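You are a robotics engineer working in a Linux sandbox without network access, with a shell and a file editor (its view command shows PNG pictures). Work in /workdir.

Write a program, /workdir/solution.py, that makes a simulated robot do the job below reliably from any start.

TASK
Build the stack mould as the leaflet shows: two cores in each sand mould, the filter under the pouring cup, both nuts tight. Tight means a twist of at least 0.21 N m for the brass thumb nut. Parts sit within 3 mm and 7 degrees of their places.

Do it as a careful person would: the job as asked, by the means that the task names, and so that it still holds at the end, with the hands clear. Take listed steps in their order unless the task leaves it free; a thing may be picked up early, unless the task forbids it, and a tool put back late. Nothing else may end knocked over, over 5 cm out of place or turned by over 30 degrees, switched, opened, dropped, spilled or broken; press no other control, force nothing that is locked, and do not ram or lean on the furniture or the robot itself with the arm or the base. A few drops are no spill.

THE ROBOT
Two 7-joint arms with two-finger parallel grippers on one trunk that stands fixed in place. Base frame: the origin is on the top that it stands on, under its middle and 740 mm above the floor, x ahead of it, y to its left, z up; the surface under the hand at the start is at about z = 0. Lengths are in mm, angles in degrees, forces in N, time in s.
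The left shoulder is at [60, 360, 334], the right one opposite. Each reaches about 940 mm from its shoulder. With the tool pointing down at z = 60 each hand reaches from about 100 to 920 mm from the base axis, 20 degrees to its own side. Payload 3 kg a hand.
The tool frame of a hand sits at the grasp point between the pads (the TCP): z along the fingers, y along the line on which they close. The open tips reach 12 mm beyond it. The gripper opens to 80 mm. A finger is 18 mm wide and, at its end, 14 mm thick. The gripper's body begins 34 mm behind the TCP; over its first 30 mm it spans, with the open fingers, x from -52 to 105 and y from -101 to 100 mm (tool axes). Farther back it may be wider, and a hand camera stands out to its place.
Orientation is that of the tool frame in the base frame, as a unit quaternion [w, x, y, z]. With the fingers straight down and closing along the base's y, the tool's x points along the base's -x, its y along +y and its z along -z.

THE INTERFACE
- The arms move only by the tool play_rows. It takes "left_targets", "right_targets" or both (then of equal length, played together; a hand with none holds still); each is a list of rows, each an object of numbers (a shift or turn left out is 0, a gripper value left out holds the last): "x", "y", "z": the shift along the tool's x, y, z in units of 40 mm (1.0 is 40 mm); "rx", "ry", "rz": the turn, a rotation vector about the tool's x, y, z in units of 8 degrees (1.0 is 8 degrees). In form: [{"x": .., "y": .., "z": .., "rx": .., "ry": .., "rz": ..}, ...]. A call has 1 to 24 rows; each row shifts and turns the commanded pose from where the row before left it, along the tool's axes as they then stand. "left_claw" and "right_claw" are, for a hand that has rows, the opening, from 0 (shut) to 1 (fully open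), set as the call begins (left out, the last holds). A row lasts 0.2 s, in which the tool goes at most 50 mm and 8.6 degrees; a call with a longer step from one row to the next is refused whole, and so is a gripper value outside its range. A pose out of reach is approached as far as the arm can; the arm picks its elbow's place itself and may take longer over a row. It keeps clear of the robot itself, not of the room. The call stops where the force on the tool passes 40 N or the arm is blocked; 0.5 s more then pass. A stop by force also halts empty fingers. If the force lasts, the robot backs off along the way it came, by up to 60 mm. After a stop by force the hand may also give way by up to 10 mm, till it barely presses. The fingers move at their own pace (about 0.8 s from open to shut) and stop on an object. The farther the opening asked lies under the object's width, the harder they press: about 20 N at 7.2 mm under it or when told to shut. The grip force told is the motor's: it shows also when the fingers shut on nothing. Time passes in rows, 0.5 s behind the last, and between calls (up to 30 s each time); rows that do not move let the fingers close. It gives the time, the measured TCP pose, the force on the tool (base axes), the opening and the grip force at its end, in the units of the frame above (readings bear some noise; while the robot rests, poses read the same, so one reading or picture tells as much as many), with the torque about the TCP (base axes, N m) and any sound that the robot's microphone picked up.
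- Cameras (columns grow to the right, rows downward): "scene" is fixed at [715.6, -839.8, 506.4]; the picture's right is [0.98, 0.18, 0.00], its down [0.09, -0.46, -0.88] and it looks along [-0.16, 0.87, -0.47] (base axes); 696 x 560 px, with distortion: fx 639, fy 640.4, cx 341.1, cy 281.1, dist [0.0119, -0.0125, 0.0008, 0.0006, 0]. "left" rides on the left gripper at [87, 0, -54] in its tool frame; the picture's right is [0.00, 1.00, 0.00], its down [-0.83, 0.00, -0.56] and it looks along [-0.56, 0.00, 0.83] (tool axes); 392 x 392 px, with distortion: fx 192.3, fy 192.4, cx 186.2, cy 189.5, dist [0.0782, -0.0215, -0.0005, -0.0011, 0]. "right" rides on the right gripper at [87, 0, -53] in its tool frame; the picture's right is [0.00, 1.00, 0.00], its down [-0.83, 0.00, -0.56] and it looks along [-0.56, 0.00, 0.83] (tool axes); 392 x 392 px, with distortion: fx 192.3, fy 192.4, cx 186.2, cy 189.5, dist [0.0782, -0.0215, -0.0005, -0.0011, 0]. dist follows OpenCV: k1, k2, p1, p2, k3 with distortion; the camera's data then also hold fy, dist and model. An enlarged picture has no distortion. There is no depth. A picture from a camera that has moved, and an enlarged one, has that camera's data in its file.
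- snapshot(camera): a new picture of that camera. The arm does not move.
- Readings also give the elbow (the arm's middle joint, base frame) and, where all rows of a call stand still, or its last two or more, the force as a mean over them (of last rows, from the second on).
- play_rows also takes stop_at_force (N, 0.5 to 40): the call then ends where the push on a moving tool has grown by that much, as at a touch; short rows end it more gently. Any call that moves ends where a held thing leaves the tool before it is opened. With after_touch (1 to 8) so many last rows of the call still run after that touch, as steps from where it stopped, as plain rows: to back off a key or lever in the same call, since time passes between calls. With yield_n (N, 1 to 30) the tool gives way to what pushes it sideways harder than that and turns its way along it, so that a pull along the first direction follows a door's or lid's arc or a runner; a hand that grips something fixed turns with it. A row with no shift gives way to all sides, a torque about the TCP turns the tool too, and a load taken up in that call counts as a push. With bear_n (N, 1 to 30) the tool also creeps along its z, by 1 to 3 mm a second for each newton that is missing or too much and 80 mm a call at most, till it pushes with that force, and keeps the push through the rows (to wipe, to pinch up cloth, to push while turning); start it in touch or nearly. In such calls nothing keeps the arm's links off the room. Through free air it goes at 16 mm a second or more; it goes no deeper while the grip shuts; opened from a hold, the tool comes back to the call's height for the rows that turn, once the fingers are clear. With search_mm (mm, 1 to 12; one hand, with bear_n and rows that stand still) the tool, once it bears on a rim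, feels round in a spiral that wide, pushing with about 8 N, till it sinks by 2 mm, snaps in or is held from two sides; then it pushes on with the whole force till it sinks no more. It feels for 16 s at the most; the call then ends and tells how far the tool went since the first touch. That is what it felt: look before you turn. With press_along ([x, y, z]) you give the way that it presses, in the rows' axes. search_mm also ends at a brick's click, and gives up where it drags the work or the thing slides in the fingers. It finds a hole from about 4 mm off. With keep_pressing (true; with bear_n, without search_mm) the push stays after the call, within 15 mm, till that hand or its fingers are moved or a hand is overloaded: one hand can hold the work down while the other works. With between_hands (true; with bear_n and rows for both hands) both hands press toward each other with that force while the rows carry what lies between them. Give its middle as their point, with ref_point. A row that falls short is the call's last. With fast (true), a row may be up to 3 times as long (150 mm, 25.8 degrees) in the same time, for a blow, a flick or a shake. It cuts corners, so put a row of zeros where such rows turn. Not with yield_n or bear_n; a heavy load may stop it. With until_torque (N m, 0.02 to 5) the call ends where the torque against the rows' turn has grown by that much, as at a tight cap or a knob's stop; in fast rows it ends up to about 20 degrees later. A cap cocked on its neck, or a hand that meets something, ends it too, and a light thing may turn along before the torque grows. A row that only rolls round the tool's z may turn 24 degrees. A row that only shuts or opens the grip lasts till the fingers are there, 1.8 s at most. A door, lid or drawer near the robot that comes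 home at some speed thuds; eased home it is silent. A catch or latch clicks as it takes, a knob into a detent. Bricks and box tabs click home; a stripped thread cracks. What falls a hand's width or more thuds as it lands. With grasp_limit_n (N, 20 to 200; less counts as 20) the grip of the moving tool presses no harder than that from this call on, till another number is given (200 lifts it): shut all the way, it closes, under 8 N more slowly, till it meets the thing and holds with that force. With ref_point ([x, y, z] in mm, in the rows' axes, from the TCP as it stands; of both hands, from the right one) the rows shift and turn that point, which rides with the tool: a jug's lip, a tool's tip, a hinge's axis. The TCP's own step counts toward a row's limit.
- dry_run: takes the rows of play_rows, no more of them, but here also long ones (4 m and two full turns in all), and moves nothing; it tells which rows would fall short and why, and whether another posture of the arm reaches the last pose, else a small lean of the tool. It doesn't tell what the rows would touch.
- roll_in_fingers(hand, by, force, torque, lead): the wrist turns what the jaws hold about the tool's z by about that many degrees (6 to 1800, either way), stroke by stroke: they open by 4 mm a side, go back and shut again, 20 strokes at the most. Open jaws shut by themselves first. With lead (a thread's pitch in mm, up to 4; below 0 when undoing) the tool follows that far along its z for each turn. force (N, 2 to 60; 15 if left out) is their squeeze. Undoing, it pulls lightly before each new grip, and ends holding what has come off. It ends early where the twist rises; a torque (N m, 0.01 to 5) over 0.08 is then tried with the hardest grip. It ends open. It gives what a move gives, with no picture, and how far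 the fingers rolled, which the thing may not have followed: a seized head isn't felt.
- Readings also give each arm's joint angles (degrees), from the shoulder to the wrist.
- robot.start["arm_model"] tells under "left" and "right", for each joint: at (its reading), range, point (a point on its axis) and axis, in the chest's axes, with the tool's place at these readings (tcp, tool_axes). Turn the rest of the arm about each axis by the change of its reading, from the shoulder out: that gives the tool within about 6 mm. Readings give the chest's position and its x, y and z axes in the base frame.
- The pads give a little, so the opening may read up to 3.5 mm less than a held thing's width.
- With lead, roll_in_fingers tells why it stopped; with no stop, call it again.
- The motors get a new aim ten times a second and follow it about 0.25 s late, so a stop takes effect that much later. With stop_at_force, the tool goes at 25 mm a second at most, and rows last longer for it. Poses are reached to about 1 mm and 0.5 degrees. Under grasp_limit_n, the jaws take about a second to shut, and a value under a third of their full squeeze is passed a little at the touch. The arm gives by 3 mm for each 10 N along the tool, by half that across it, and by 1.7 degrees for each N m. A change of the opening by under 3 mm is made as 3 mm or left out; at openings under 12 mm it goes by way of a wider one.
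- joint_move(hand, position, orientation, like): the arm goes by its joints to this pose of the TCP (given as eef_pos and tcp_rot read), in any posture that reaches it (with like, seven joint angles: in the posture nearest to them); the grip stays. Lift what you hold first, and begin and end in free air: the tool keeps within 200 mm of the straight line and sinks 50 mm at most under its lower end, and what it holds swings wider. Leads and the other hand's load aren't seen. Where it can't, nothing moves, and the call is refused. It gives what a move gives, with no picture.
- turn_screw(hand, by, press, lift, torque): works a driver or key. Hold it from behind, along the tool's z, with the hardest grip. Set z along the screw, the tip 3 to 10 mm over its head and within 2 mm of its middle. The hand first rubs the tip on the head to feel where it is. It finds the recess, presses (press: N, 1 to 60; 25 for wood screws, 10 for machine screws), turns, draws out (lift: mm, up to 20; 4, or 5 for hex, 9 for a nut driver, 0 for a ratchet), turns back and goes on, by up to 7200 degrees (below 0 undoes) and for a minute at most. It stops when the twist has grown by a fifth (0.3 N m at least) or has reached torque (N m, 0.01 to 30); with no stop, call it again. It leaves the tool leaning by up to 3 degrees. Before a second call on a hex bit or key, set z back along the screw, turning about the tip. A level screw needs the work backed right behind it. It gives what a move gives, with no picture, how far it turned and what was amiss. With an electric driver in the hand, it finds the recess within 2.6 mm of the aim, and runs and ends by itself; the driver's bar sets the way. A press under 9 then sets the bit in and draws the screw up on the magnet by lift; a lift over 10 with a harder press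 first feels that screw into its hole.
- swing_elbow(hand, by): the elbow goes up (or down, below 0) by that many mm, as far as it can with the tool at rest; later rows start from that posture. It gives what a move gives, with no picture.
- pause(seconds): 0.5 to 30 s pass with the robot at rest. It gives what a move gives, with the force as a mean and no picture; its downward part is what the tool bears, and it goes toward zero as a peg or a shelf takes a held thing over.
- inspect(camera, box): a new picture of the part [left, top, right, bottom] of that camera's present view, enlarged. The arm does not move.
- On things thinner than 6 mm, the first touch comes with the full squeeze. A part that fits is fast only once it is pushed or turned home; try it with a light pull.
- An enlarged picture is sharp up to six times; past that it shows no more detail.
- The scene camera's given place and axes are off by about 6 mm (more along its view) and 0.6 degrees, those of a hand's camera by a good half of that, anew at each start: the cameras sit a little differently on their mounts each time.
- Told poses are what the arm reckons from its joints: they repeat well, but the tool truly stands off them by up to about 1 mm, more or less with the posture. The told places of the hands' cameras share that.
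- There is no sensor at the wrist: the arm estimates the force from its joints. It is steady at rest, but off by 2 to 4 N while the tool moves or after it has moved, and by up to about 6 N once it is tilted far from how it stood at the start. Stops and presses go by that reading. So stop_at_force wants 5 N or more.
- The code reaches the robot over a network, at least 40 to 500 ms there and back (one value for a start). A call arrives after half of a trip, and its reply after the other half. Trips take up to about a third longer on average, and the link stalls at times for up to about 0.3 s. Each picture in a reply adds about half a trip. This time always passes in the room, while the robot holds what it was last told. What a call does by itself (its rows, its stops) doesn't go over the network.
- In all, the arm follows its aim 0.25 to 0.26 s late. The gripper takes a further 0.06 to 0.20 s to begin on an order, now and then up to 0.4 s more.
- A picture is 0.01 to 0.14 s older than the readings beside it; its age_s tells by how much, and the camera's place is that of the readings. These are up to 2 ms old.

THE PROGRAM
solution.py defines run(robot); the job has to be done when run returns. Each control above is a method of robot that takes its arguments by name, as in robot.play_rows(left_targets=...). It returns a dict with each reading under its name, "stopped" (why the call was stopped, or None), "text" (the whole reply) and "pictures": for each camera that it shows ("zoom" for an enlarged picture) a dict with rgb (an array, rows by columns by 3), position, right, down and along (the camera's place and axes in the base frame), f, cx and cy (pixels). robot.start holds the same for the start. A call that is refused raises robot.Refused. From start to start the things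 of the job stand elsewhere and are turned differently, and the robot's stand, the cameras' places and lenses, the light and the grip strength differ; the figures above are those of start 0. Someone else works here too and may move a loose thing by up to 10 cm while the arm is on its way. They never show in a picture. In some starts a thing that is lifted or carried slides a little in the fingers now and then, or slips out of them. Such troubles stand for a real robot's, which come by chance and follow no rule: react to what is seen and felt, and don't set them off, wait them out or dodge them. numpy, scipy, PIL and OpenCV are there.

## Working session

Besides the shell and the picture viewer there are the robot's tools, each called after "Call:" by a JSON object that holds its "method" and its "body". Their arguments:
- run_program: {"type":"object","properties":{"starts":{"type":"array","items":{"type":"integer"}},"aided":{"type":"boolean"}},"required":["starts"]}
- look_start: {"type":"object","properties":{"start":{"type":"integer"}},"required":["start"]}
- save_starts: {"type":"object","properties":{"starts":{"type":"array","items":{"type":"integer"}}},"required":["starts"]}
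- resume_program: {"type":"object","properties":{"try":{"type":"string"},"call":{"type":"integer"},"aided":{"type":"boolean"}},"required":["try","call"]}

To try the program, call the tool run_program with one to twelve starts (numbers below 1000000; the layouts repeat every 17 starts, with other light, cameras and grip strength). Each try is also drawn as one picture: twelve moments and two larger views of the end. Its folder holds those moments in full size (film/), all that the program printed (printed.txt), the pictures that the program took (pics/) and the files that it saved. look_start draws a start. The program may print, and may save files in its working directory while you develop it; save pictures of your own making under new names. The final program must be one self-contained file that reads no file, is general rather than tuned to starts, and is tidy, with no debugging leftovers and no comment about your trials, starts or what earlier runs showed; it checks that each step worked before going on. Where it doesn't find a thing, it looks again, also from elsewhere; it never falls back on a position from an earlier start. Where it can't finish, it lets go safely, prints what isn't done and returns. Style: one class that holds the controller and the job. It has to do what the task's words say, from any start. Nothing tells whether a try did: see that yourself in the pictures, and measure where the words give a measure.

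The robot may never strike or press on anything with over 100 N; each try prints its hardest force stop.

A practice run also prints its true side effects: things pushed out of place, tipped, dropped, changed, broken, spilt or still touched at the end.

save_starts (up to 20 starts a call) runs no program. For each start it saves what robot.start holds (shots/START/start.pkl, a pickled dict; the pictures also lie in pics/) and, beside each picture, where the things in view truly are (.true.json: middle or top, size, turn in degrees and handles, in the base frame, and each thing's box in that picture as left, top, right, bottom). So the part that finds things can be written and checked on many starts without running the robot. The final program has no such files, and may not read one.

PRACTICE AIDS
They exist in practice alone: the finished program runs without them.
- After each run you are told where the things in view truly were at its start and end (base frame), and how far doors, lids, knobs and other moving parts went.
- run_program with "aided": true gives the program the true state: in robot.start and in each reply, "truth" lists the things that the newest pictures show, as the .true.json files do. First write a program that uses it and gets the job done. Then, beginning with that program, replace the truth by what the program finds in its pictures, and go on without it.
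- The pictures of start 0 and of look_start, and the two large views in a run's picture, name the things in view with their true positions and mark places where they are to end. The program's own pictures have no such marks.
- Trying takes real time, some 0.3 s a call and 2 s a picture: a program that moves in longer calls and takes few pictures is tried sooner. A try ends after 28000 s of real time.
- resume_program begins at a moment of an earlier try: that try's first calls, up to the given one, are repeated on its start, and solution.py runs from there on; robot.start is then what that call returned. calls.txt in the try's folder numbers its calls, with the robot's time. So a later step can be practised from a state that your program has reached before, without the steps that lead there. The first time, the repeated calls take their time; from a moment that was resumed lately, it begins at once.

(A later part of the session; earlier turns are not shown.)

```bash
cd /workdir && cat src/f_job.py
```

```text
# ------------------------------------------------------------------------------------------------- job

def leaflet():
    """The steps in their order; the first nut is tightened once more after the second.

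    Each has a kind of part, its place along the line of the rods, the height of its underside there, and the
    ledges: how far over that height the part can catch on something as it goes down.
    """
    steps, z = [], BASE_TOP
    for _ in range(4):
        steps += [('mould', 0, z)] + [('core', x, z + HEIGHT['mould'] - SEAT_DEPTH) for x in SEATS]
        z += HEIGHT['mould']
    top = z + HEIGHT['cover']
    steps += [('cover', 0, z), ('filter', 0, top - RECESS_DEPTH), ('plate', 0, top)]
    steps += [('collar', x, top + HEIGHT['plate']) for x in RODS]
    steps += [('nut', x, top + HEIGHT['plate'] + HEIGHT['collar']) for x in (*RODS, RODS[0])] + [('cup', 0, top)]

    def ledges(kind, z):
        if kind in HOLDER:
            return [{'core': SEAT_DEPTH - 8, 'filter': RECESS_DEPTH, 'cup': HEIGHT['plate'] + 2}[kind]]
        cores = [HEIGHT['core'] - SEAT_DEPTH] if kind in ('mould', 'cover') and z > BASE_TOP else []
        return [ledge - z for ledge in (ROD_TOP, THREAD_FOOT) if ledge > z] + cores

    return [Record(kind=kind, x=x, z=z, ledges=ledges(kind, z)) for kind, x, z in steps]


STATIONS = {'right': ((230, -230), (540, -170)), 'left': ((420, 330), (630, 290))}
HOLDER = {'core': 'mould', 'filter': 'cover', 'cup': 'plate'}
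NUT_PITCH, NUT_TRAVEL, NUT_TORQUE, TRIES = 1.25, 7.5, 0.34, 18


class Mishap(Exception):
    """A step went wrong in a way that another try may mend."""


class StackMouldBuilder:
    """Drives the robot and builds the stack mould."""

    def __init__(self, robot):
        self.robot, self.reply = robot, robot.start
        self.correction, self.cast = {hand: np.eye(4) for hand in SIDE}, {}
        self.mount = {hand: inv(self.tool(hand)) @ told_camera(robot.start['pictures'][hand]) for hand in SIDE}
        self.wide = {hand: self.view_of(hand, robot.start['pictures'][hand]) for hand in SIDE}
        self.opening, self.aim = {hand: 80 for hand in SIDE}, {hand: self.tool(hand) for hand in SIDE}
        self.bench, self.past = np.zeros(MAP_SIZE, np.float32), None
        self.steps, self.stack, self.loose, self.tried, self.surveys = leaflet(), [], [], [], 0
        self.hand, self.held, self.origin, self.let_go, self.room = 'right', None, None, None, widened(self.bench)

    # Moving

    def tool(self, hand=None):
        hand = hand or self.hand
        w, x, y, z = self.reply[f'{hand}_tcp_rot']
        return frame(self.reply[f'{hand}_eef_pos'], Rotation.from_quat([x, y, z, w]).as_matrix())

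    def width(self):
        return self.reply[f'{self.hand}_grip_width']

    def at(self, pose, reach=8, angle=5):
        """Whether the tool is within so many mm and degrees of a pose."""
        off = inv(pose) @ self.tool()
        return norm(off[:3, 3]) < reach and Rotation.from_matrix(off[:3, :3]).magnitude() < np.radians(angle)

    def play(self, poses, **options):
        """Leads the tool through poses as far as it gets; tells whether it was stopped by a touch that the options ask for."""
        for leg in (poses[k:k + 24] for k in range(0, len(poses), 24)):
            rows = rows_through([halfway(self.aim[self.hand], self.tool()), *leg])
            self.reply = self.robot.play_rows(**{f'{self.hand}_targets': rows,
                                                 f'{self.hand}_claw': 0 if self.held else self.opening[self.hand] / 80}, **options)
            short = self.reply['stopped'] or not self.at(leg[-1])
            self.aim[self.hand] = self.tool() if short else leg[-1]
            if self.held and self.width() < self.held.width - 5:
                self.let_go, self.held = part(self.held.kind, self.tool() @ self.held.pose), None
                raise Mishap(f'the {self.let_go.kind} is not in the fingers')
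            if self.reply['stopped'] and not options:
                raise Mishap(self.reply['stopped'])
            if short:
                break
        return bool(self.reply['stopped'])

    def move(self, goal, step=25, rest=0, **options):
        return self.play(between(self.hand, self.tool(), goal, step) + [goal] * rest, **options)

    def lower(self, goal, step=2.5, force=7):
        """Feels its way to the goal; tells whether it touched something."""
        return self.move(goal, step, stop_at_force=force)

    def stir(self, start, depth, radius):
        """Sinks from start in small circles, so that a hole finds its way past a step; tells whether it was stopped."""
        turns = np.arange(1, 25) * 2 * np.pi / 5
        return self.play([frame((radius * np.cos(a), radius * np.sin(a), -depth * a / turns[-1])) @ start for a in turns], stop_at_force=9)

    def route(self, goal):
        """Tool poses that lead over all that stands on the way, to the goal or above it; a small part is carried low."""
        hand, start, opening = self.hand, self.tool(), self.opening[self.hand]
        way = np.array([start, *between(hand, start, goal, 36)])
        if self.held and self.held.kind not in LONG:
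            way[:-1, 2, 3] = np.minimum(way[:-1, 2, 3], start[2, 3] + 15)
        out = (arm_joints(hand, way)[1] - SHOULDER[hand])[1:-1, :2]
        way[1:-1, :2, 3] += unit(out) * np.maximum(NEAREST + 25 - norm(out, axis=1, keepdims=True), 0)
        lifts = lift_needed(hand, way, opening, self.room, len(MARGINS) - 1, 35)
        lifts = np.maximum(lifts, lack(self.room[-1], way, hand_points(opening)[0]) + 15)
        if self.held:
            lifts = np.maximum(lifts, lack(self.room[-1], way, carry(self.held.pose, skin(self.held.kind))) + 15)
        if lifts.max() > 0 or self.held:
            heights, k = ndimage.maximum_filter1d(way[:, 2, 3] + np.maximum(lifts + 5, 0), 3), np.arange(len(way))
            way[:, 2, 3] = (heights - 30 * np.abs(k - k[:, None])).max(axis=1)
        return [*between(hand, start, way[0], 30), *[p for a, b in zip(way, way[1:]) for p in between(hand, a, b, 47, 8.2)], way[-1]]

    def unwind(self, goal):
        """Takes the arm by its joints into its plain posture, high up and pointing toward the goal."""
        bearing = heading(goal[:3, 3] - SHOULDER[self.hand])
        pose = frame(SHOULDER[self.hand]) @ spin(bearing) @ frame((560, 0, 30)) @ DOWN
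        self.play(self.route(pose))
        x, y, z, w = Rotation.from_matrix(pose[:3, :3]).as_quat()
        self.reply = self.robot.joint_move(hand=self.hand, position=pose[:3, 3].tolist(), orientation=[w, x, y, z],
                                           like=[float(-SIDE[self.hand] * bearing), 0, 0, 112, 0, 68, 0])
        self.aim[self.hand] = self.tool()

    def travel(self, goal, opening=None):
        """Takes the working hand to the goal through free air, and lets it come to rest with its elbow up."""
        self.opening[self.hand] = opening or self.opening[self.hand]
        way = self.route(goal)
        self.play(way)
        joints = np.abs(self.reply[f'{self.hand}_joint angles'])
        if not self.at(way[-1]) or (not self.held and (joints[2] > 100 or joints[4] > 130)):
            self.unwind(goal)
            self.play(self.route(goal))
        sag = arm_joints(self.hand, self.tool()[None])[0][0, 2] - self.reply[f'{self.hand}_elbow'][2]
        if sag > 18:
            self.reply = self.robot.swing_elbow(hand=self.hand, by=float(sag))
        if norm((self.tool() - goal)[:2, 3]) > 8:
            raise Mishap('the arm does not get there')
        if not self.at(goal, 2, 2):
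            self.move(goal, 15, 1)

    def use(self, hand):
        """Makes a hand the working one; the other one waits at its own side."""
        if hand != self.hand:
            self.park()
        self.hand = hand

    def park(self):
        self.update_room()
        self.travel(frame((400, 470 * SIDE[self.hand], 330)) @ DOWN)

    def reachable(self, poses):
        """Whether the working arm can go through these tool poses."""
        poses = [self.tool(), *poses]
        way = [pose for a, b in zip(poses, poses[1:]) for pose in between(self.hand, a, b, 1000, 100)]
        try:
            return 'every row is in reach' in self.robot.dry_run(**{f'{self.hand}_targets': rows_through(poses[:1] + way)})['text']
        except self.robot.Refused:
            return False

    def update_room(self, without=None):
        self.room = widened(draw_heights(self.bench, self.others(without)))

    def others(self, thing):
        return [t for t in self.stack + self.loose if t is not thing]

    def ground(self):
        """Map of the height of what a round part can stand on."""
        return draw_heights(self.bench * (self.bench < PILE_TOP), [t for t in self.stack + self.loose if t.kind in LONG])

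    def forget(self, thing):
        self.stack, self.loose = [[t for t in things if t is not thing] for things in (self.stack, self.loose)]

    # Looking

    def view_of(self, hand, picture):
        tool = frame(self.tool(hand)[:3, 3], (told_camera(picture) @ inv(self.mount[hand]))[:3, :3])
        view = Record(image=cv2.GaussianBlur(np.float32(picture['rgb']), (0, 0), 0.9), f=picture['f'], tool=tool,
                      centre=np.array([picture['cx'], picture['cy']]), mount=self.mount[hand], correction=self.correction[hand],
                      gripper=Record(solid=hand_shape(self.reply[f'{hand}_grip_width']), pose=tool), screens=[])
        if hand in self.cast:
            view.labels = label(view, self.cast[hand])
        return view

    def zoom(self, centre, half):
        """An enlarged view of a square of the working hand's picture."""
        size = len(self.wide[self.hand].image) - 1
        half = np.clip(half, size / 12, size / 2)
        centre = np.clip(centre, half, size - half)
        box = [float(v) for v in (*centre - half, *centre + half)]
        view = self.view_of(self.hand, self.robot.inspect(camera=self.hand, box=box)['pictures']['zoom'])
        if self.held:
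            view.screens = [part(self.held.kind, view.tool @ self.held.pose)]
        return view

    def look(self, points, border=12):
        """A view of some points with a border of so many mm round them."""
        wide = Record(**{**vars(self.wide[self.hand]), 'tool': self.tool()})
        pixels, depth = project(wide, points)
        pixels = np.clip(pixels, 0, len(wide.image))
        return self.zoom((pixels.min(axis=0) + pixels.max(axis=0)) / 2,
                         np.ptp(pixels, axis=0).max() / 2 + border * wide.f / np.median(depth) + 4)

    def viewpoints(self, point, away, count, variety):
        """Tool poses from which the camera sees a point from well-spread directions.

        With a variety above 0 the hand is also turned differently for each; below 0 it is turned little.
        """
        mount, poses, rays = self.mount[self.hand], [], []
        neutral = yaw_of(self.hand, frame(point))
        for twist, tilt, slant, bearing in product(range(-120, 121, 40), (5, 25, 45), (8, 38), range(0, 360, 45)):
            axes, ray = spin(neutral[0] - neutral[1] + twist) @ pitch(tilt) @ DOWN, (spin(bearing) @ pitch(slant))[:3, 2]
            sight = -ray @ (axes @ mount)[:3, :3]
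            line = point + np.arange(20, away, 4)[:, None] * ray
            if abs(sight[0]) < 0.6 * sight[2] and -0.7 * sight[2] < sight[1] < 0.25 * sight[2] \
                    and (height_at(self.room[2], line) < line[:, 2]).all():
                poses.append(frame(point + away * ray - (axes @ mount)[:3, 3]) @ axes)
                rays.append(ray)
        poses, rays = np.reshape(poses, (-1, 4, 4)), np.reshape(rays, (-1, 3))
        costs = cost(self.hand, poses, 80, self.room)

        def unlike(pose):
            return np.degrees(Rotation.from_matrix(poses[:, :3, :3] @ pose[:3, :3].T).magnitude())

        chosen, spread = [], rays[:, 2] * -30 + min(variety, 0) * unlike(self.tool())
        while len(chosen) < count and np.isfinite(costs).any():
            best = np.argmax(spread - 5 * costs)
            costs[best] = np.inf
            if self.reachable([poses[best]]):
                apart = np.degrees(np.arccos(np.clip(rays @ rays[best], -1, 1))) + variety * unlike(poses[best])
                spread = np.minimum(spread, apart) if chosen else apart
                chosen.append(poses[best])
        return sorted(chosen, key=lambda pose: yaw_of(self.hand, pose)[0]) if variety > 0 else chosen

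    def views_round(self, thing, count=3, variety=-0.2):
        """Close views of a thing from several sides, by the nearer hand."""
        point, views = middle(thing), []
        self.use('left' if point[1] > 60 else 'right')
        self.update_room(thing)
        poses = self.viewpoints(point, 215 if thing.kind in LONG else 170, count, variety)
        self.update_room()
        for pose in poses:
            self.travel(pose, 80)
            views.append(self.look(corners(thing), 10 if thing.kind in LONG else 25))
        return views

    def study(self, thing):
        """Measures a thing from close by, whichever way it lies; tells whether it is there."""
        views, others = self.views_round(thing), self.others(thing)
        if len(views) < 2:
            return False
        for _ in range(2):
            place = middle(thing)
            found = locate(thing, views, others) if thing.kind in LONG else \
                identify(alike(thing.kind), place, views, self.ground(), others, 0.75)
            vars(thing).update(vars(found), studied=True)
            if norm(middle(thing) - place) < 4:
                break
        return thing.score > 0.47 and (thing.kind not in LONG or vacant(thing, self.stack))

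    def calibrate(self, hand):
        """Finds how a hand's camera sits on its mount, from views all round a mould, if possible one that lies flat."""
        slabs = [t for t in self.loose if t.kind in ('mould', 'cover') and (middle(t)[1] > 60) == (hand == 'left')]
        slabs.sort(key=lambda t: norm(middle(t)[:2] - (500, 280 * SIDE[hand])) + 150 * (t.kind == 'cover') + 30 * lean(t.pose))
        for slab in slabs:
            views, others = self.views_round(slab, 4, 1), self.others(slab)
            if len(views) < 3:
                continue
            fit_camera(slab, views, others)
            level = height_at(self.bench, middle(slab))
            flat = lean(slab.pose) < 2 and abs(slab.pose[2, 3] - level) < 8
            if flat:
                slab.pose[2, 3] = level
            if (flat or slab is slabs[-1]) \
                    and fit(slab, views, (3, 3, 3, 3, 3, 0.03 if flat else 3), 9, others, calibrate=True).min() > 0.45:
                return
            self.correction[hand][:] = np.eye(4)
        raise Mishap(f'the {hand} camera does not measure a mould')

    def overview(self, hand):
        """Views of a hand's side of the bench from high up, from new places each time."""
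        self.use(hand)
        stations, axes = [], pitch(19) @ DOWN
        shift = min(self.surveys, 1) * 60 * np.array([np.cos(2.4 * self.surveys), np.sin(2.4 * self.surveys)])
< truncated lines 282-514 >
            places = free_spots(self.hand, self.tool()[:3, 3], self.room, self.past)
            place = resting_poses(self.hand, held.kind, inv(held.pose), held.opening, places, self.room, self.tried)[1]
        if place is None:
            places = turned(self.origin, inv(held.pose), held.kind)
            place = places[cost(self.hand, places, held.opening, self.room).clip(max=99).argmin()]
        self.tried += [place] * (held.kind not in LONG)
        self.set_down(place)

    def drag(self, plan):
        """Takes the plan's part along its path as far as it goes, in the fingers or ahead of them, and leaves it there."""
        if plan.width:
            self.grasp(plan)
        start = self.tool()
        for motion in plan.path:
            if self.move(motion @ start, 4, stop_at_force=12):
                break
        way = (self.tool() - start)[:3, 3]
        if way[2] > 5:
            self.lower(raised(self.tool(), -HAUL_LIFT - BASE_TOP), 2.5, 6)
        if self.held:
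            self.loose.append(self.release())
        else:
            self.play([frame(-5 * unit(way)) @ raised(self.tool(), height) for height in (0, 25, 50)])
            plan.thing.pose = frame(unit(way) * max(norm(way) - PUSH_GAP, 0)) @ plan.thing.pose
            if not self.study(plan.thing):
                raise Mishap(f'the {plan.thing.kind} is not where it was pushed')

    # Placing

    def holder(self, step):
        """The part that a step's part is set into, or else the base."""
        return [t for t in self.stack if t.kind == HOLDER.get(step.kind, 'base')][-1]

    def goal(self, step):
        holder = self.holder(step).pose
        return frame((*carry(holder, (step.x, 0, 0))[:2], holder[2, 3] + step.z - self.holder(step).level)) @ spin(heading(holder[:3, 0]))

    def aimed(self, step, place):
        """The tool pose, turned about like place, that brings the held part to the step's goal."""
        goal, held = self.goal(step), self.held
        if held.kind in LONG:
            return min((goal @ spin(yaw) @ inv(held.pose) for yaw in (0, 180)), key=lambda p: norm(p[:3, :3] - place[:3, :3]))
        upright = frame(axes=turned_to(place @ held.pose, (0, 0, 1))) @ inv(held.pose) if lean(place @ held.pose) > 3 else place
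        return frame(goal[:3, 3] - (upright @ held.pose)[:3, 3]) @ upright

    def marks(self, step):
        """Points on what a step's part is to be set on."""
        if step.kind in HOLDER:
            return corners(self.holder(step))
        return carry(self.stack[0].pose, [(x, 0, z) for x in ([step.x] if step.x else RODS) for z in (ROD_TOP - 20, ROD_TOP)])

    def measure_holder(self, step, views):
        """Measures anew what a step's part is to be set on, seeking it where it was and close by."""
        holder = self.holder(step)
        kind, others = 'tips' if holder.kind == 'base' else holder.kind, [t for t in self.stack[1:] if t is not holder]
        slack = (0, 0, 0, 4, 4, 1.5) if kind == 'tips' and step.x else (0, 0, 2, 4, 4, 1.5)
        tries = [part(kind, frame((x, y, holder.level - holder.pose[2, 3])) @ holder.pose) for x, y in product((0, -4, 4), repeat=2)]
        for found in tries:
            found.score = fit(found, views, slack, 5, others).max() - 0.05 * (found is not tries[0])
        found = max(tries, key=lambda t: t.score)
        if found.score < 0.45:
            raise Mishap(f'the {holder.kind} is not where it was')
        self.shift_stack(holder, found.pose)

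    def sight_rods(self, step, plan):
        """Measures the rods with the empty hand turned as it will be for the step, so that its errors cancel."""
        self.update_room()
        self.travel(raised(plan.place, ROD_TOP + 80 - plan.place[2, 3]), plan.opening)
        views = [self.look(self.marks(step))]
        self.measure_holder(step, views)
        self.move(raised(self.tool(), -50), 20, 1)
        self.measure_holder(step, views + [self.look(self.marks(step))])

    def hover(self, step, place):
        """Brings the held part just over its first ledge, measuring it and its goal; tells whether its grip will do."""
        entry = step.ledges[0]
        if step.kind in HOLDER:
            over = lift_needed(self.hand, self.aimed(step, place)[None], self.opening[self.hand], self.room, len(MARGINS) - 1)[0]
            self.travel(raised(self.aimed(step, place), max(over + 5, entry + 50)))
            self.measure_holder(step, [self.look(self.marks(step))])
            self.move(raised(self.aimed(step, place), max(over + 5, entry + 50)))
            self.move(raised(self.aimed(step, place), entry + 16), 12, 1)
        else:
            self.travel(raised(self.aimed(step, place), entry + 22))
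        view = self.look(np.vstack([self.held_corners(), self.marks(step)]) if step.kind not in LONG else self.held_corners())
        self.measure_held(view)
        if step.kind not in LONG:
            self.measure_holder(step, [view])
        target = self.aimed(step, place)
        points = carry(target, np.vstack(hand_points(self.width())))
        if min(distance(t.solid, carry(inv(t.pose), points)).min() for t in self.stack) < (1 if step.kind == 'mould' else 0.3):
            return False
        self.move(raised(target, entry + 8), 4)
        return True

    def height(self, step):
        """How far the held part is over its goal."""
        return (self.tool() @ self.held.pose)[2, 3] - self.goal(step)[2, 3]

    def ease(self, step, place, height):
        """Sets the held part straight where it is, then draws it up to a height over its goal."""
        target = self.aimed(step, place)
        self.move(raised(target, self.height(step) + 1.5), 1, 1)
        if self.lower(raised(target, max(height, self.height(step))), 4, 12):
            raise Mishap(f'the {step.kind} is stuck')

    def search(self, step):
        """Lets the held part feel round for its rod and slide down it; where it does, the aim is set right by that."""
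        before = self.height(step)
        self.reply = self.robot.play_rows(**{f'{self.hand}_targets': [{}] * 2}, bear_n=5, search_mm=3, press_along=(-self.tool()[2, :3]).tolist())
        self.aim[self.hand] = self.tool()
        if self.height(step) < before - 3:
            off = (self.goal(step) - self.tool() @ self.held.pose)[:3, 3] * (1, 1, 0)
            self.held.pose[:3, 3] += off @ self.tool()[:3, :3]

    def pass_ledge(self, step, place, ledge, radius):
        """One go at taking the held part down past a ledge, straight or stirred; it is eased back if that fails."""
        target, past = self.aimed(step, place), max(ledge - 4.5, 2.2)
        if self.height(step) < past:
            return True
        depth, force = (10, 12) if step.kind == 'filter' else (7, 6)
        if not self.lower(raised(target, ledge + 3.5), 8, 10) and not (radius and self.stir(raised(target, ledge + 3), 6, radius)):
            self.lower(raised(target, ledge - depth), 1.8, force)
        if step.kind in ('collar', 'nut') and past < self.height(step) < ledge + 3:
            self.search(step)
        passed = self.height(step) < past
        if step.kind in LONG or not passed:
            passed &= self.measure_held(self.look(self.held_corners()), step.kind in LONG) < 1.5
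        if not passed:
            self.ease(step, place, ledge + 3.5)
        return passed

    def insert(self, step, place):
        """Lowers the held part into its place, a nut onto its thread; tells whether it got there, else lifts it clear again."""
        if not self.hover(step, place):
            return False
        if all(any(self.pass_ledge(step, place, ledge, radius) for radius in (0, 1, 1.5, 2)) for ledge in step.ledges):
            target = self.aimed(step, place)
            if step.kind == 'nut':
                self.lower(target, 1.5, 5)
                self.reply = self.robot.play_rows(**{f'{self.hand}_targets': [{'rz': 2}] * 4}, bear_n=4)
                return True
            for _ in range(3):
                if self.height(step) > 6:
                    self.lower(raised(target, 4), 8, 10)
            if step.ledges[-1] > 7:
                self.lower(raised(target, -2.5), 1.5, 6)
            if self.height(step) < 2.2:
                return True
        self.ease(step, place, step.ledges[0] + 16)
        return False

    def roll(self, by, torque=NUT_TORQUE):
        """Turns the nut between the fingers along its thread; tells whether the twist reached the torque."""
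        self.reply = self.robot.roll_in_fingers(hand=self.hand, by=by, lead=float(np.sign(by)) * NUT_PITCH, force=20, torque=torque)
        self.aim[self.hand], stopped = self.tool(), self.reply['stopped'] or ''
        if 'passed its limit' in stopped:
            raise Mishap(stopped)
        return 'rose to the torque' in stopped

    def screw_down(self, step, nut):
        """Turns the nut between the fingers down its rod, backing it off where it binds; tells whether it is tight in its place."""
        gap, torque, self.held, self.let_go = nut.pose[2, 3] - self.goal(step)[2, 3], NUT_TORQUE, None, nut
        seat, gap = self.tool()[2, 3] - gap, min(gap, NUT_TRAVEL)
        for _ in range(10):
            tight = self.roll(600, torque)
            gap -= self.reply['fingers rolled'] * NUT_PITCH / 360
            if gap < (3.5 if tight else -4):
                break
            if tight:
                self.roll(-200)
                gap += 200 * NUT_PITCH / 360
            elif gap < -1:
                torque = max(torque - 0.04, NUT_TORQUE - 0.08)
            self.move(raised(self.tool(), seat + max(gap, 0) - self.tool()[2, 3]), 2, 1)
        self.play([self.tool()])
        self.move(raised(self.tool(), 35), 12, 1)
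        self.let_go = None
        if not self.seated(step, nut):
            raise Mishap('the nut is not down in its place')
        return tight

    def tighten(self, step, nut):
        """Goes to a nut that is on its rod already and screws it down."""
        self.update_room(nut)
        plans = [plan for hand in SIDE for plan in direct_plans(hand, nut, nut.pose, self.room, self.room, self.tried)]
        if not plans:
            raise Mishap('the nut cannot be gripped')
        plan = min(plans, key=lambda plan: plan.cost)
        self.use(plan.hand)
        self.tried, plan.thing = self.tried + [plan.pick], nut
        if not self.reach_for(plan):
            raise Mishap('the nut is not where it was')
        self.forget(nut)
        return self.screw_down(step, nut)

    def seated(self, step, thing):
        """Whether a part is seen in its place; then it joins the stack, else the loose parts if it is seen at all."""
        goal = self.goal(step)
        thing.pose = goal if thing.kind not in LONG else min((goal @ spin(yaw) for yaw in (0, 180)), key=lambda p: norm(p - thing.pose))
        if fit(thing, [self.look(corners(thing))], (1, 1, 1, 1, 1, 1), 2.5, self.stack)[0] < 0.5 and not self.study(thing):
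            raise Mishap(f'the {step.kind} is not in its place')
        there = thing.kind == step.kind and norm(middle(thing) - carry(goal, (0, 0, HEIGHT[step.kind] / 2))) < 2.5 \
            and min(lean(thing.pose), 180 - lean(thing.pose) if step.kind in SYMMETRIC else 180) < 5
        if there:
            thing.pose, thing.level = frame(middle(thing) - (0, 0, HEIGHT[step.kind] / 2)) @ spin(heading(thing.pose[:3, 0])), step.z
        self.loose = [t for t in self.loose if vacant(t, [thing])]
        (self.stack if there else self.loose).append(thing)
        self.update_room()
        return there

    def check_filter(self):
        """Makes sure that the filter is still in its recess before the cup hides it; if not, its step is taken up again."""
        foam, = [t for t in self.stack if t.kind == 'filter']
        if any(cut_out(view, foam).image[36:44, 36:44].mean() < 0.2 for view in self.views_round(foam, 1)):
            self.forget(foam)
            self.steps[:0] = [step for step in leaflet() if step.kind == 'filter']
            raise Mishap('the filter has left its place')

    def attempt(self, step):
        """One go at a step; tells whether it is done after it."""
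        let_go, self.let_go, goal = self.let_go, None, self.goal(step)[:2, 3]
        if let_go and norm(middle(let_go)[:2] - goal) < 40:
            return self.seated(step, let_go) and step.kind != 'nut'
        for nut in self.stack + self.loose:
            if step.kind == nut.kind == 'nut' and norm(middle(nut)[:2] - goal) < 12 and lean(nut.pose) < 8:
                return self.tighten(step, nut)
        if step.kind == 'cup' and not self.tried:
            self.check_filter()
        plan = self.plan(step)
        self.tried += [plan.pick, plan.place]
        if plan.final and step.kind not in HOLDER:
            self.sight_rods(step, plan)
        if not self.reach_for(plan):
            believed = corners(plan.thing)
            if not self.study(plan.thing):
                raise Mishap(f'the {step.kind} is not where it was')
            plan.thing.hidden = norm(corners(plan.thing)[:, None] - believed, axis=2).min(axis=1).max() < 3
            return False
        if hasattr(plan, 'path'):
            self.drag(plan)
            return False
        self.grasp(plan)
        self.move(raised(self.tool(), 16), 8)
        if not plan.final:
            self.set_down(plan.place)
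            return False
        if not any(self.insert(step, plan.place) for _ in range(2)):
            self.put_back()
            return False
        if step.kind == 'nut':
            return self.screw_down(step, part('nut', self.tool() @ self.held.pose))
        return self.seated(step, self.release())

    def recover(self):
        """Draws the working hand up and frees it."""
        self.play([self.tool()])
        self.lower(raised(self.tool(), np.clip(300 - self.tool()[2, 3], 0, 40)), 5, 15)
        if self.held:
            self.put_back()

    def build(self):
        """Does the steps in their order; after a mishap it frees the hand, looks round again and goes on."""
        tries, lost, parked = 0, True, False
        while not parked and tries < TRIES + 3:
            tries += 1
            try:
                if lost:
                    self.recover()
                if not self.steps or tries > TRIES:
                    self.park()
                    parked = True
                    continue
                if lost:
                    self.survey()
                    lost = False
                if self.attempt(self.steps[0]):
                    self.steps, self.tried, tries = self.steps[1:], [], 0
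            except (Mishap, self.robot.Refused, ValueError) as mishap:
                print(f'Trying again: {mishap}')
                lost = True
        print('Not done: ' + ', '.join(step.kind for step in self.steps) if self.steps else 'The stack mould is built.')


def run(robot):
    StackMouldBuilder(robot).build()
```

```bash
cd /workdir && sed -n 278,520p src/f_job.py
```

```text
        """Views of a hand's side of the bench from high up, from new places each time."""
        self.use(hand)
        stations, axes = [], pitch(19) @ DOWN
        shift = min(self.surveys, 1) * 60 * np.array([np.cos(2.4 * self.surveys), np.sin(2.4 * self.surveys)])
        for place in STATIONS[hand]:
            camera = (place[0] + min(shift[0], 0), place[1] + shift[1], 520)
            self.travel(frame(camera - (axes @ self.mount[hand])[:3, 3]) @ axes, 80)
            size = len(self.wide[hand].image)
            stations.append([self.zoom(size * np.array(spot), 0.174 * size) for spot in product((0, 0.5, 1), (0, 0.48))])
        if hand not in self.cast:
            self.cast[hand] = colour_cast(sum(stations, []))
        for view in sum(stations, []):
            view.labels = label(view, self.cast[hand])
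        return stations

    def missing(self):
        """The kinds of which fewer are known, and well seen, than the leaflet needs."""
        need = [kind for kind, _, _ in {(step.kind, step.x, step.z) for step in leaflet()}]
        have = [t.kind for t in self.stack] + [t.kind for t in self.loose if t.studied or sure(t)]
        return [kind for kind in GRIPS if have.count(kind) < need.count(kind)]

    def shift_stack(self, thing, pose):
        """Gives one thing of the stack a new pose; the others go along."""
        shift = pose @ inv(thing.pose)
        for other in self.stack:
            other.pose = shift @ other.pose

    def find_base(self, stations, zone):
        """Looks for the base where it was last seen, then round that place and all over."""
        def tried(pose):
            base = part('base', pose)
            load = [part(t.kind, pose @ inv(self.stack[0].pose) @ t.pose) for t in self.stack[1:]]
            views = showing(base, sum(stations, []))
            fit(base, views, (0, 0, 5, 8, 8, 0), 9, load)
            base.score, base.level = np.mean(sorted(fit(base, views, (0, 0, 3, 4, 4, 0), 4, load))[-2:] or 0), 0
            return base

        found = [tried(t.pose) for t in self.stack[:1]]
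        if not found or found[0].score < 0.45:
            poses = [t.pose for views in stations for t in long_sightings(['base'], views, zone, [])]
            if len(self.stack) > 1:
                poses = [frame((x, y, 0)) @ self.stack[0].pose for x, y in product(range(-36, 37, 18), repeat=2)]
            found += map(tried, poses)
        base = max(found, key=lambda t: t.score + 0.05 * (t is found[0]), default=None)
        if base is None or base.score < 0.25:
            raise Mishap('the base is not found')
        self.stack = self.stack or [base]
        self.shift_stack(self.stack[0], base.pose)

    def take_stock(self, things, before):
        """Adds things to the loose parts. Doubtful ones, and those seen only before, are studied if their kind is short.

        One that lies where a grip has just failed counts as doubtful.
        """
        for k, thing in enumerate(things):
            if any(norm(pose[:3, 3] - middle(thing)) < 32 for pose in self.tried):
                thing.score = min(thing.score, 0.44)
            same = [t for t in before if t.studied and t.kind in alike(thing.kind) and norm(middle(t) - middle(thing)) < 8]
            things[k] = same[0] if same and not sure(thing) else thing
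        doubtful = sorted((t for t in things if not t.studied and not sure(t)), key=lambda t: -t.score)
        self.loose += things
        for thing in doubtful + [t for t in before if vacant(t, self.stack + self.loose)]:
            self.forget(thing)
            if set(alike(thing.kind)) & set(self.missing()):
                self.loose.append(thing)
                if not self.study(thing) or not vacant(thing, self.others(thing)):
                    self.forget(thing)

    def survey(self):
        """Finds all parts that are not yet in their places, and the first time what else stands on the bench."""
        stations = self.overview(self.hand) + self.overview('left' if self.hand == 'right' else 'right')
        self.surveys += 1
        if self.past is None:
            past = past_table(stations)
            self.stack, zone = [], (past < 12) & clear_of_robot()
            self.find_base(stations, zone)
            self.loose = [t for t in find_long_parts(stations, zone, self.stack) if t.score > 0.4]
            self.bench = bench_heights(stations, past, self.stack + self.loose)
            for hand in sorted(SIDE, key=lambda hand: hand != self.hand):
                self.calibrate(hand)
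            self.past, self.loose = past_table(stations), []
        zone = (self.past < 12) & clear_of_robot()
        self.find_base(stations, zone)
        slabs = find_long_parts(stations, zone, self.stack)
        plain = [t for t in slabs if t.score > 0.4]
        if len(self.stack) == 1 and not self.tried:
            self.bench = bench_heights(stations, self.past, self.stack + plain)
        before, self.loose = self.loose, plain
        rounds = find_round_parts(stations, zone & (self.bench < 50), BOARD_TOP, self.ground(), self.stack + plain)
        self.loose = []
        self.take_stock(slabs + rounds, before)
        hosts = [t for t in self.stack if t.kind in LONG]
        for host in [t for t in self.loose if t.kind in LONG] + hosts[:1] + hosts[1:][-1:]:
            if set(self.missing()) - set(LONG):
                floor = BASE_TOP if host.kind == 'base' else middle(host)[2] + HEIGHT[host.kind] / 2
                self.take_stock(find_round_parts(stations, footprint([host]), floor, self.ground(), self.stack + self.loose), [])
        self.update_room()

    # Picking

    def plans(self, thing, goal, resort):
        """Ways to bring a thing to the goal, by resort: straight, by way of a better place, after a push, or in the finger tips."""
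        self.update_room(thing)
        there = widened(draw_heights(self.bench, self.loose)) if thing.kind == 'mould' else self.room
        for hand in SIDE:
            if resort == 1:
                yield from direct_plans(hand, thing, goal, self.room, there, self.tried)
            elif resort in (2, 4) and thing.kind not in LONG:
                yield from staging_plans(hand, thing, self.room, self.past, self.tried, 8 if resort == 4 else 0)
            elif resort == 2 and underside(thing) < PILE_TOP + 5:
                yield from sliding_plans(hand, thing, self.room, self.tried)
                yield from hauling_plans(hand, thing, self.room, self.past, self.tried)
            elif resort == 3 and underside(thing) < BASE_TOP + 8:
                yield from pushing_plans(hand, thing, self.room, self.past, self.tried)

    def plan(self, step):
        """The best way that the arms can go for a step; a part on top of another, or tipped over by the stack, is taken first."""
        goal, under = self.goal(step), np.uint8(footprint(self.stack))
        things = sorted((t for t in self.loose if t.kind == step.kind), key=lambda t: norm(middle(t) - goal[:3, 3]))
        urgent = [t for t in things if middle(t)[2] > BOARD_TOP + HEIGHT[t.kind] / 2 + 9
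                  or height_at(cv2.dilate(under, disc(50 * int(abs(t.pose[2, 2]) < 0.7))), carry(t.pose, skin(t.kind))).any()]
        for group, resort in product((urgent, things), (1, 2, 3, 4)):
            for thing in group:
                for plan in sorted(self.plans(thing, goal, resort), key=lambda plan: plan.cost)[:12]:
                    above = [raised(pose, max((100 if resort == 4 else 240) - pose[2, 3], 50)) for pose in (plan.pick, plan.place)]
                    self.use(plan.hand)
                    if self.reachable([above[0], plan.pick, above[0], above[1], plan.place]):
                        thing.pose, plan.thing = plan.pose, thing
                        return plan
        raise Mishap(f'no {step.kind} is found that can be gripped')

    def confirm(self, thing, views):
        """Measures a thing anew where it is believed to be; tells whether it is there and lies as believed."""
        found, others = part(thing.kind, thing.pose), self.others(thing)
        if thing.kind in LONG:
            found.score = np.mean(fit(found, views, (3, 3, 3, 4, 4, 2), 5, others))
        elif abs(thing.pose[2, 2]) > 0.9999:
            found = recognise(thing.kind, middle(thing), views, underside(thing), others)
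        else:
            found.score = np.mean(fit(found, views, (3, 3, 3, 2, 2, 1), 2.5, others))
        if found.score < 0.45 or found.pose[:3, 2] @ thing.pose[:3, 2] < 0.9:
            return False
        thing.pose = found.pose if thing.kind in LONG else frame(found.pose[:3, 3], turned_to(thing.pose, found.pose[:3, 2]))
        return True

    def reach_for(self, plan):
        """Brings the open fingers round the plan's thing, measuring it on the way down; tells whether it was there.

        A thing that is hidden from above is taken where it was just seen from the sides.
        """
        thing, grip, views = plan.thing, inv(plan.thing.pose) @ plan.pick, []
        clear = corners(thing)[:, 2].max() - carry(plan.pick, hand_points(plan.opening)[0])[:, 2].min() + 8
        self.update_room()
        self.travel(raised(plan.pick, clear + 45), plan.opening)
        for height in (clear, 0.6 * clear):
            view = self.look(corners(thing), 15)
            if in_sight(thing, view, self.others(thing)) and self.confirm(thing, views + [view]):
                views.append(view)
            elif not views and not thing.hidden:
                return False
            if self.lower(raised(thing.pose @ grip, height), 5):
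                raise Mishap(f'something is in the way over the {thing.kind}')
        plan.pick = thing.pose @ grip
        if self.lower(plan.pick, 3) and self.tool()[2, 3] > plan.pick[2, 3] + 2.5:
            raise Mishap(f'something is in the way beside the {thing.kind}')
        return True

    def grasp(self, plan):
        """Closes the fingers on the plan's thing."""
        thing = plan.thing
        self.forget(thing)
        self.update_room()
        self.held = part(thing.kind, inv(plan.pick) @ thing.pose)
        self.held.width, self.held.opening = plan.width, plan.opening
        if not height_at(footprint(self.stack), middle(thing)):
            self.origin = thing.pose
        self.play([self.tool()], grasp_limit_n=GRIPS[thing.kind].squeeze)
        if self.width() > plan.width + 2.5:
            self.release()
            raise Mishap(f'the {thing.kind} sits wrongly in the fingers')
        self.held.pose[[0, 2], 3] = (inv(self.tool()) @ thing.pose)[[0, 2], 3]

    def measure_held(self, view, guided=False):
        """Finds how the held part sits in the fingers; returns the angle by which it has turned there.

        Of a part that the rods guide, only a turn between the pads and a slide along them count.
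        """
        seen = Record(**{**vars(view), 'tool': np.eye(4), 'screens': [], 'gripper': Record(solid=view.gripper.solid, pose=np.eye(4))})
        held, long = self.held, self.held.kind in LONG
        tries = [part(held.kind, held.pose)]
        near = [part(t.kind, inv(view.tool) @ t.pose) for t in self.stack if t.kind in ('base', HOLDER.get(held.kind))]
        tries[0].score = fit(tries[0], [seen], (2, 4, 1, 2, 1, 2) if long else (0.5, 3, 0.5, 1.2, 0.3, 1.2), 4, near)[0]
        if tries[0].score < 0.6:
            for tilt, slide in product((-20, -13, -6, 0, 6, 13, 20), (0, 5)):
                tries.append(part(held.kind, frame((0, 0, slide + 5)) @ pitch(tilt) @ frame((0, 0, -5)) @ held.pose))
                tries[-1].score = fit(tries[-1], [seen], (1 + 3 * long, 5, 1, 4, 0.6 + long, 4), 5, near)[0] - 0.08
        best = max(tries, key=lambda t: t.score)
        if best.score < 0.35:
            raise Mishap(f'the {held.kind} is not seen in the fingers')
        if guided:
            tip = Rotation.from_matrix(best.pose[:3, :3] @ held.pose[:3, :3].T).as_rotvec() * (0, 1, 0)
            best.pose = frame(np.where((1, 0, 1), best.pose[:3, 3], held.pose[:3, 3]), turn(tip) @ held.pose[:3, :3])
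        change, held.pose = np.degrees(np.arccos(np.clip(best.pose[:3, 2] @ held.pose[:3, 2], -1, 1))), best.pose
        return change

    def held_corners(self):
        return carry(self.tool(), corners(self.held))

    def release(self):
        """Opens the fingers and draws the hand up; returns the part as it was left."""
        thing, self.opening[self.hand], self.held = part(self.held.kind, self.tool() @ self.held.pose), self.held.opening, None
        self.play([self.tool()])
        self.move(raised(self.tool(), 35), 12, 1)
        return thing

    def set_down(self, place):
        """Puts the held part on the bench, about where a tool pose leaves it."""
        self.travel(raised(place, 30))
        kind, before = self.held.kind, self.held.pose
        try:
            self.measure_held(self.look(self.held_corners()))
        except Mishap:
            self.held.pose = before
        ground = height_at(self.bench, carry(place, middle(self.held)))
        gap = 0 if kind in LONG else underside(part(kind, place @ self.held.pose)) - ground
        if not self.lower(raised(place, 5 - gap), 5):
            self.lower(raised(place, -1.5 - gap), 1.5, 5)
        thing = self.release()
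        if kind not in LONG and lean(thing.pose) < 60:
            thing.pose = frame((*middle(thing)[:2], ground))
        self.loose.append(thing)
        self.update_room()

    def put_back(self):
        """Frees the hand: a long part goes back to its place on the bench, a round one to a free place."""
        held, place = self.held, None
        if held.kind not in LONG:
            places = free_spots(self.hand, self.tool()[:3, 3], self.room, self.past)
            place = resting_poses(self.hand, held.kind, inv(held.pose), held.opening, places, self.room, self.tried)[1]
        if place is None:
            places = turned(self.origin, inv(held.pose), held.kind)
            place = places[cost(self.hand, places, held.opening, self.room).clip(max=99).argmin()]
        self.tried += [place] * (held.kind not in LONG)
```

```bash
cd /workdir && cat dev/trailer.py; cat dev/state.py; cat dev/t_plan.py; cat src/a_head.py
```

```text
# ======================= development trailer =======================
import pickle, time, zlib, base64, traceback, copy
np.set_printoptions(suppress=True, precision=2, linewidth=200)
LOG, VIEWS, STATES = [], [], {}
B = StackMouldBuilder
def _d(t): return f"{t.kind} {middle(t).round(1)} yaw {heading(t.pose[:3,0]):.1f} lean {lean(t.pose):.1f} s{t.score:.2f}"
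def _p(h,p): return f"{p[:3,3].round(1)} tw {yaw_of(h,p)[1]:.0f} tilt {np.degrees(np.arcsin(p[2,0])):.0f} roll {np.degrees(np.arcsin(p[2,1])):.0f}"
class Proxy:
    def __init__(s, r, n=0): s.r=r; s.n=n; s.start=r.start; s.Refused=r.Refused; s.t=r.start.get('t',0); s.truth=[]
    def __getattr__(s, k):
        f=getattr(s.r,k)
        def g(**a):
            s.n+=1; out=f(**a); s.t=out.get('t',s.t)
            if k=='inspect': s.pic=out['pictures']['zoom']
            if out.get('truth'): s.truth=out['truth']
            if k in ('roll_in_fingers','swing_elbow','joint_move'):
                h=a['hand']; print('   ',k,round(a.get('by',0)),'t',out['t'],out[h+'_eef_pos'],'elbow',out[h+'_elbow'],'q',np.round(out[h+'_joint angles']).astype(int),out.get('fingers rolled'),out.get('strokes'),out['stopped'],out.get('sound') or '')
            if (k=='dry_run' and 'every row is in reach' not in out['text']): print('     ',k,out['text'][:330].replace('\n',' '))
            return out
        return g
def wrap(name, after=None, before=None):
    f=getattr(B,name)
    def g(self,*a,**k):
        pre=before(self,*a,**k) if before else None
        try: out=f(self,*a,**k)
        except Mishap as e:
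            if not hasattr(e,'said'): e.said=print(f'   !{name}: {e}')
            raise
        except (ValueError,IndexError,TypeError,KeyError,AttributeError,NameError,cv2.error) as e:
            print('BUG',traceback.format_exc()[-700:]); raise Mishap('bug')
        if after: after(self,out,pre,*a,**k)
        return out
    setattr(B,name,g)
def a_play(s,out,pre,poses,**o):
    h=s.hand; e=s.tool()[:3,3]-poses[-1][:3,3]; r=np.degrees(Rotation.from_matrix(s.tool()[:3,:3]@poses[-1][:3,:3].T).magnitude())
    print(f"      #{s.robot.n} t{s.robot.t:.0f} {h[0]} n{len(poses)} {s.tool()[:3,3].round(1)} e{e.round(1)} r{r:.1f} F{np.round(s.reply[h+'_contact_force'])} M{np.round(s.reply[h+'_moment'],2)} w{s.width()} g{s.reply[h+'_gripper_force']} q{np.round(s.reply[h+'_joint angles']).astype(int)} sag{arm_joints(h,s.tool()[None])[0][0,2]-s.reply[h+'_elbow'][2]:.0f}",(s.reply['stopped'] or '').replace('the force on the tool changed by as much as was asked','TOUCH').replace("; the commanded pose now lies on the row's line, as far along as the tool got",'')[:150], s.reply.get('sound') or '')
wrap('play',a_play)
def a_zoom(s,v,pre,*a):
    v.id=len(VIEWS)
    VIEWS.append(dict(png=cv2.imencode('.png',s.robot.pic['rgb'])[1],f=v.f,tool=v.tool,centre=v.centre,mount=v.mount,correction=v.correction.copy(),width=s.width(),hand=s.hand,cast=s.cast.get(s.hand),held=copy.deepcopy(s.held and (s.held.kind,s.held.pose)),truth=s.robot.truth,n=s.robot.n))
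wrap('zoom',a_zoom)
_fit=fit; LAST=[None]
def fit(thing,views,slack,span,others=(),calibrate=False):
    p0=thing.pose.copy(); out=_fit(thing,views,slack,span,others,calibrate); LAST[0]=out
    LOG.append((thing.kind,[getattr(v,'id',None) for v in views],p0,thing.pose.copy(),out,[(t.kind,t.pose) for t in others],bool(len(views) and np.allclose(views[0].tool,np.eye(4)))))
    return out
def tru(s,t):
    T=[x for x in s.robot.truth if t.kind in x['name'] or (t.kind=='tips' and 'base' in x['name'])]
    if not T: return ''
    x=min(T,key=lambda x:norm(middle(t)-x['centre'])); return f"| true {x['centre']} {x['yaw']} {x['tilt']}"
wrap('confirm',lambda s,o,pre,t,v:print(f'   confirm v{v[-1].id} {o}',_d(t),'moved',(middle(t)-pre).round(1),'sup',LAST[0].round(2),tru(s,t)),lambda s,t,v:middle(t))
wrap('study',lambda s,o,pre,t:print(f'   study v{len(VIEWS)-1} {o}',pre,'->',_d(t),tru(s,t)),lambda s,t:_d(t))
def a_held(s,o,pre,v,*a):
    w=part(s.held.kind,v.tool@s.held.pose); print(f'   held v{v.id} turn {o:.1f} shift',(middle(s.held)-pre).round(2),'sup',LAST[0].round(2),_d(w),tru(s,w))
wrap('measure_held',a_held,lambda s,v,*a:middle(s.held))
wrap('measure_holder',lambda s,o,pre,st,v:print(f'   holder v{v[-1].id}',_d(s.holder(st)),'moved',(middle(s.holder(st))-pre).round(2),'sup',np.round([l[4].max() for l in LOG[-9:]],2)[[0,np.argmax([l[4].max() for l in LOG[-9:]])]],tru(s,s.holder(st))),lambda s,st,v:middle(s.holder(st)))
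wrap('seated',lambda s,o,pre,st,t:print(f'   seated v{len(VIEWS)-1} {o}',_d(t),'off',(t.pose[:3,3]-s.goal(st)[:3,3]).round(1),'sup',LAST[0].round(2),tru(s,t)))
wrap('pass_ledge',lambda s,o,pre,st,p,l,r:print(f'   ledge {l} r{r} {o} h{s.height(st):.1f}'))
wrap('search',lambda s,o,pre,st:print(f'   search h{pre:.1f}->{s.height(st):.1f}',s.reply['stopped'][28:70] if s.reply['stopped'] else None),lambda s,st:s.height(st))
wrap('hover',lambda s,o,pre,st,p:o or print('   hover False'))
wrap('insert',lambda s,o,pre,st,p:print(f'   insert {o}'))
wrap('plan',lambda s,p,pre,*a:print('  PLAN',f'{time.process_time()-pre:.1f}s',p and f"{_d(p.thing)} {p.hand} final {p.final} w{p.width} c{p.cost:.1f} {_p(p.hand,p.pick)} -> {_p(p.hand,p.place)}"),lambda *a:time.process_time())
wrap('calibrate',lambda s,o,pre,h:print('   calib',h,s.correction[h][:3,3].round(2),np.degrees(Rotation.from_matrix(s.correction[h][:3,:3]).as_rotvec()).round(2),LAST[0].round(2)))
def a_survey(s,o,pre):
    for t in s.stack+s.loose: print('    ',_d(t))
    print('  SURVEY missing',s.missing(),'t',s.robot.t)
wrap('survey',a_survey)
def snapshot(s,tag):
    s.old=0
    d={k:v for k,v in vars(s).items() if k not in('robot','reply','room') and not callable(v)}
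    d=copy.deepcopy(d)
    for v in d['wide'].values(): v.image=np.zeros(v.image.shape,np.uint8)
    if d['past'] is not None: d['past']=np.clip(d['past'],-120,120).astype(np.int8)
    d['bench']=d['bench'].astype(np.int16)
    STATES[s.robot.n]=(tag,zlib.compress(pickle.dumps(d),1))
T0=time.time()
def b_attempt(s,st):
    print(f'STEP {22-len(s.steps)} {st.kind} {st.x} call {s.robot.n} t {s.robot.t:.0f} real {time.time()-T0:.0f}'); snapshot(s,st.kind)
wrap('attempt',None,b_attempt)
wrap('screw_down',None,lambda s,st,p:(print('SCREW call',s.robot.n),snapshot(s,'screw')))
def restore(robot,n,blob):
    s=B.__new__(B); vars(s).update(pickle.loads(zlib.decompress(base64.b64decode(blob))))
    s.robot,s.reply=Proxy(robot,n),robot.start; s.bench=np.float32(s.bench); s.past=np.float32(s.past)
    for t in s.stack+s.loose+[s.held]*bool(s.held): t.solid=SHAPES[t.kind]; t.hidden=getattr(t,'hidden',False)
    s.update_room(); s.aim={h:s.tool(h) for h in SIDE}; s.tried=getattr(s,'tried',[]); s.let_go=getattr(s,"let_go",getattr(s,"dropped",None)); s.origin=getattr(s,'origin',None); s.steps=leaflet()[21-len(s.steps)-getattr(s,'old',1)*(len(s.steps)>1):]
    s.recover=lambda:vars(s).pop('recover')
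    first=[True]; old=s.survey
    def survey():
        if first: first.pop()
        else: old()
    s.survey=survey
    return s
def run(robot):
    s=restore(robot,*min(RESUME,key=lambda r:abs(r[0]-robot.start['t']))[1:]) if RESUME and robot.start['t']>5 else B(Proxy(robot))
    try: experiment(s)
    except BaseException: print(traceback.format_exc()[-900:])
    print(' '*2600+'END t',s.robot.t,'real',round(time.time()-T0),'left',len(s.steps),'surveys',s.surveys)
    pickle.dump((VIEWS,LOG),open('views.pkl','wb')); pickle.dump(STATES,open('states.pkl','wb'))
def experiment(s): s.build()
RESUME=None
exec(open('/workdir/dev/vis.py').read())
import zlib
def states(run): return pickle.load(open(glob.glob(f'/workdir/runs/{run}*')[0]+'/states.pkl','rb'))
def state(run,n=None):
    S=states(run); n=max(k for k in S if n is None or k<=n)
    d=Record(**pickle.loads(zlib.decompress(S[n][1]))); d.bench=np.float32(d.bench); d.past=np.float32(d.past); d.call=n
    for t in d.stack+d.loose: t.solid=SHAPES[t.kind]
    return d
def mapimg(d,scale=0.6):
    h=draw_heights(d.bench,d.stack+d.loose)
    im=cv2.applyColorMap(np.uint8(np.sqrt(h.clip(0,280)/280)*255),cv2.COLORMAP_TURBO)[...,::-1].copy()
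    im[d.past>0]//=2
    for x in range(0,1100,100): cv2.line(im,(0,x),(20,x),(255,255,255),2); cv2.putText(im,str(x),(22,x+8),0,0.8,(255,255,255),2)
    for y in range(0,1500,100): cv2.putText(im,str(y-700),(y-25,1090),0,0.8,(255,255,255),2)
    return cv2.resize(im,None,fx=scale,fy=scale,interpolation=cv2.INTER_AREA)
if __name__=='__main__' and sys.argv[0].endswith('state.py'):
    mont([mapimg(state(*(a.split(':')[0],int(a.split(':')[1])) if ':' in a else (a,)),0.5) for a in sys.argv[1:]],'/tmp/m.png',2,1)
exec(open('/workdir/dev/vis.py').read())
STEP={'mould':(0,17),'core':(37,31),'cover':(0,129),'filter':(0,147),'plate':(0,153),'collar':(75,161),'nut':(75,173),'cup':(0,153)}
def info(h,p): return f"{p[:3,3].round()} tw {yaw_of(h,p)[1]:.0f} tilt {np.degrees(np.arcsin(p[2,0])):.0f} roll {np.degrees(np.arcsin(p[2,1])):.0f}"
def layout(s):
    S,past,bench,F=pickle.load(open(f'/tmp/sv{s}.pkl','rb'))
    bench=bench_heights(S,past,[f for f in F if f.kind in LONG and f.score>0.4])
    want=dict(base=1,mould=4,cover=1,plate=1,core=8,filter=1,collar=2,nut=2,cup=1)
    for f in F:
        if f.kind in ('core','filter') and middle(f)[0]>750 and middle(f)[1]>0: f.kind='collar'; f.solid=SHAPES['collar']; f.pose=frame((*middle(f)[:2],10))
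    F=[f for k,n in want.items() for f in sorted([f for f in F if f.kind==k and (height_at(widened(bench)[-1],middle(f))<50)],key=lambda f:-f.score)[:n]]
    for f in F:
        if f.kind=='core':
            t=min([t for t in truth(s) if t['name']=='white core'],key=lambda t:norm(middle(f)-t['centre']))
            if norm(middle(f)-t['centre'])<20: f.pose=frame(t['centre'])@spin(t['yaw']-90)@pitch(t['tilt'])@frame((0,0,-12))
    return past,bench,F
if __name__=='__main__':
  for s in map(int,sys.argv[1:]):
    s%=17
    past,bench,F=layout(s); base=F[0]; print('==',s); t0=time.time()
    done=[base]; left=F[1:]
    for n,step in enumerate(leaflet()):
      goal=base.pose@frame((step.x,0,step.z))
      for k in range(3):
        things=sorted((t for t in left if t.kind==step.kind),key=lambda t:norm(middle(t)-goal[:3,3])); P=[]
        for staging in (0,1):
            for t in things:
                room=widened(draw_heights(bench,done+[f for f in left if f is not t]))
                if not staging: P=[p for h in SIDE for p in direct_plans(h,t,goal,room,widened(draw_heights(bench,left)) if t.kind=='mould' else room,[])]
                else: P=[p for h in SIDE for p in (sliding_plans(h,t,room,[]) if t.kind in LONG else staging_plans(h,t,room,past,[]))]
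                if P: break
            if P: break
        if not P:
            print(' ',n+1,'NONE',step.kind,[desc(t) for t in things]); left=[f for f in left if not things or f is not things[0]]; break
        p=min(P,key=lambda p:p.cost)
        if p.cost>6.5 or not p.final: print(f'  {n+1} {t.kind} lean {lean(t.pose):.0f} {p.hand[0]} {"" if p.final else "STAGE"} c{p.cost:.1f}',info(p.hand,p.pick),'->',info(p.hand,p.place))
        if p.final: left=[f for f in left if f is not t]; break
        t.pose=p.place@inv(p.pick)@p.pose
        if lean(t.pose)<60: t.pose=frame((*middle(t)[:2],height_at(bench,middle(t))))
      done.append(part(step.kind,goal))
"""Builds the stack mould as the leaflet shows.

The hand cameras find the parts by colour and measure them by fitting their shapes to the edges in the
pictures. Each part is measured before it is gripped, in the fingers, and in its place. Grips are chosen by
the room they leave the hand; a part that lies badly is first stood up on a free spot. Lengths are in mm,
angles in degrees, and poses are 4 x 4 matrices in the base frame.
"""
from functools import lru_cache
from itertools import product
from types import SimpleNamespace as Record

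import cv2
import numpy as np
from numpy.linalg import inv, norm
from scipy import ndimage
from scipy.spatial.transform import Rotation
```

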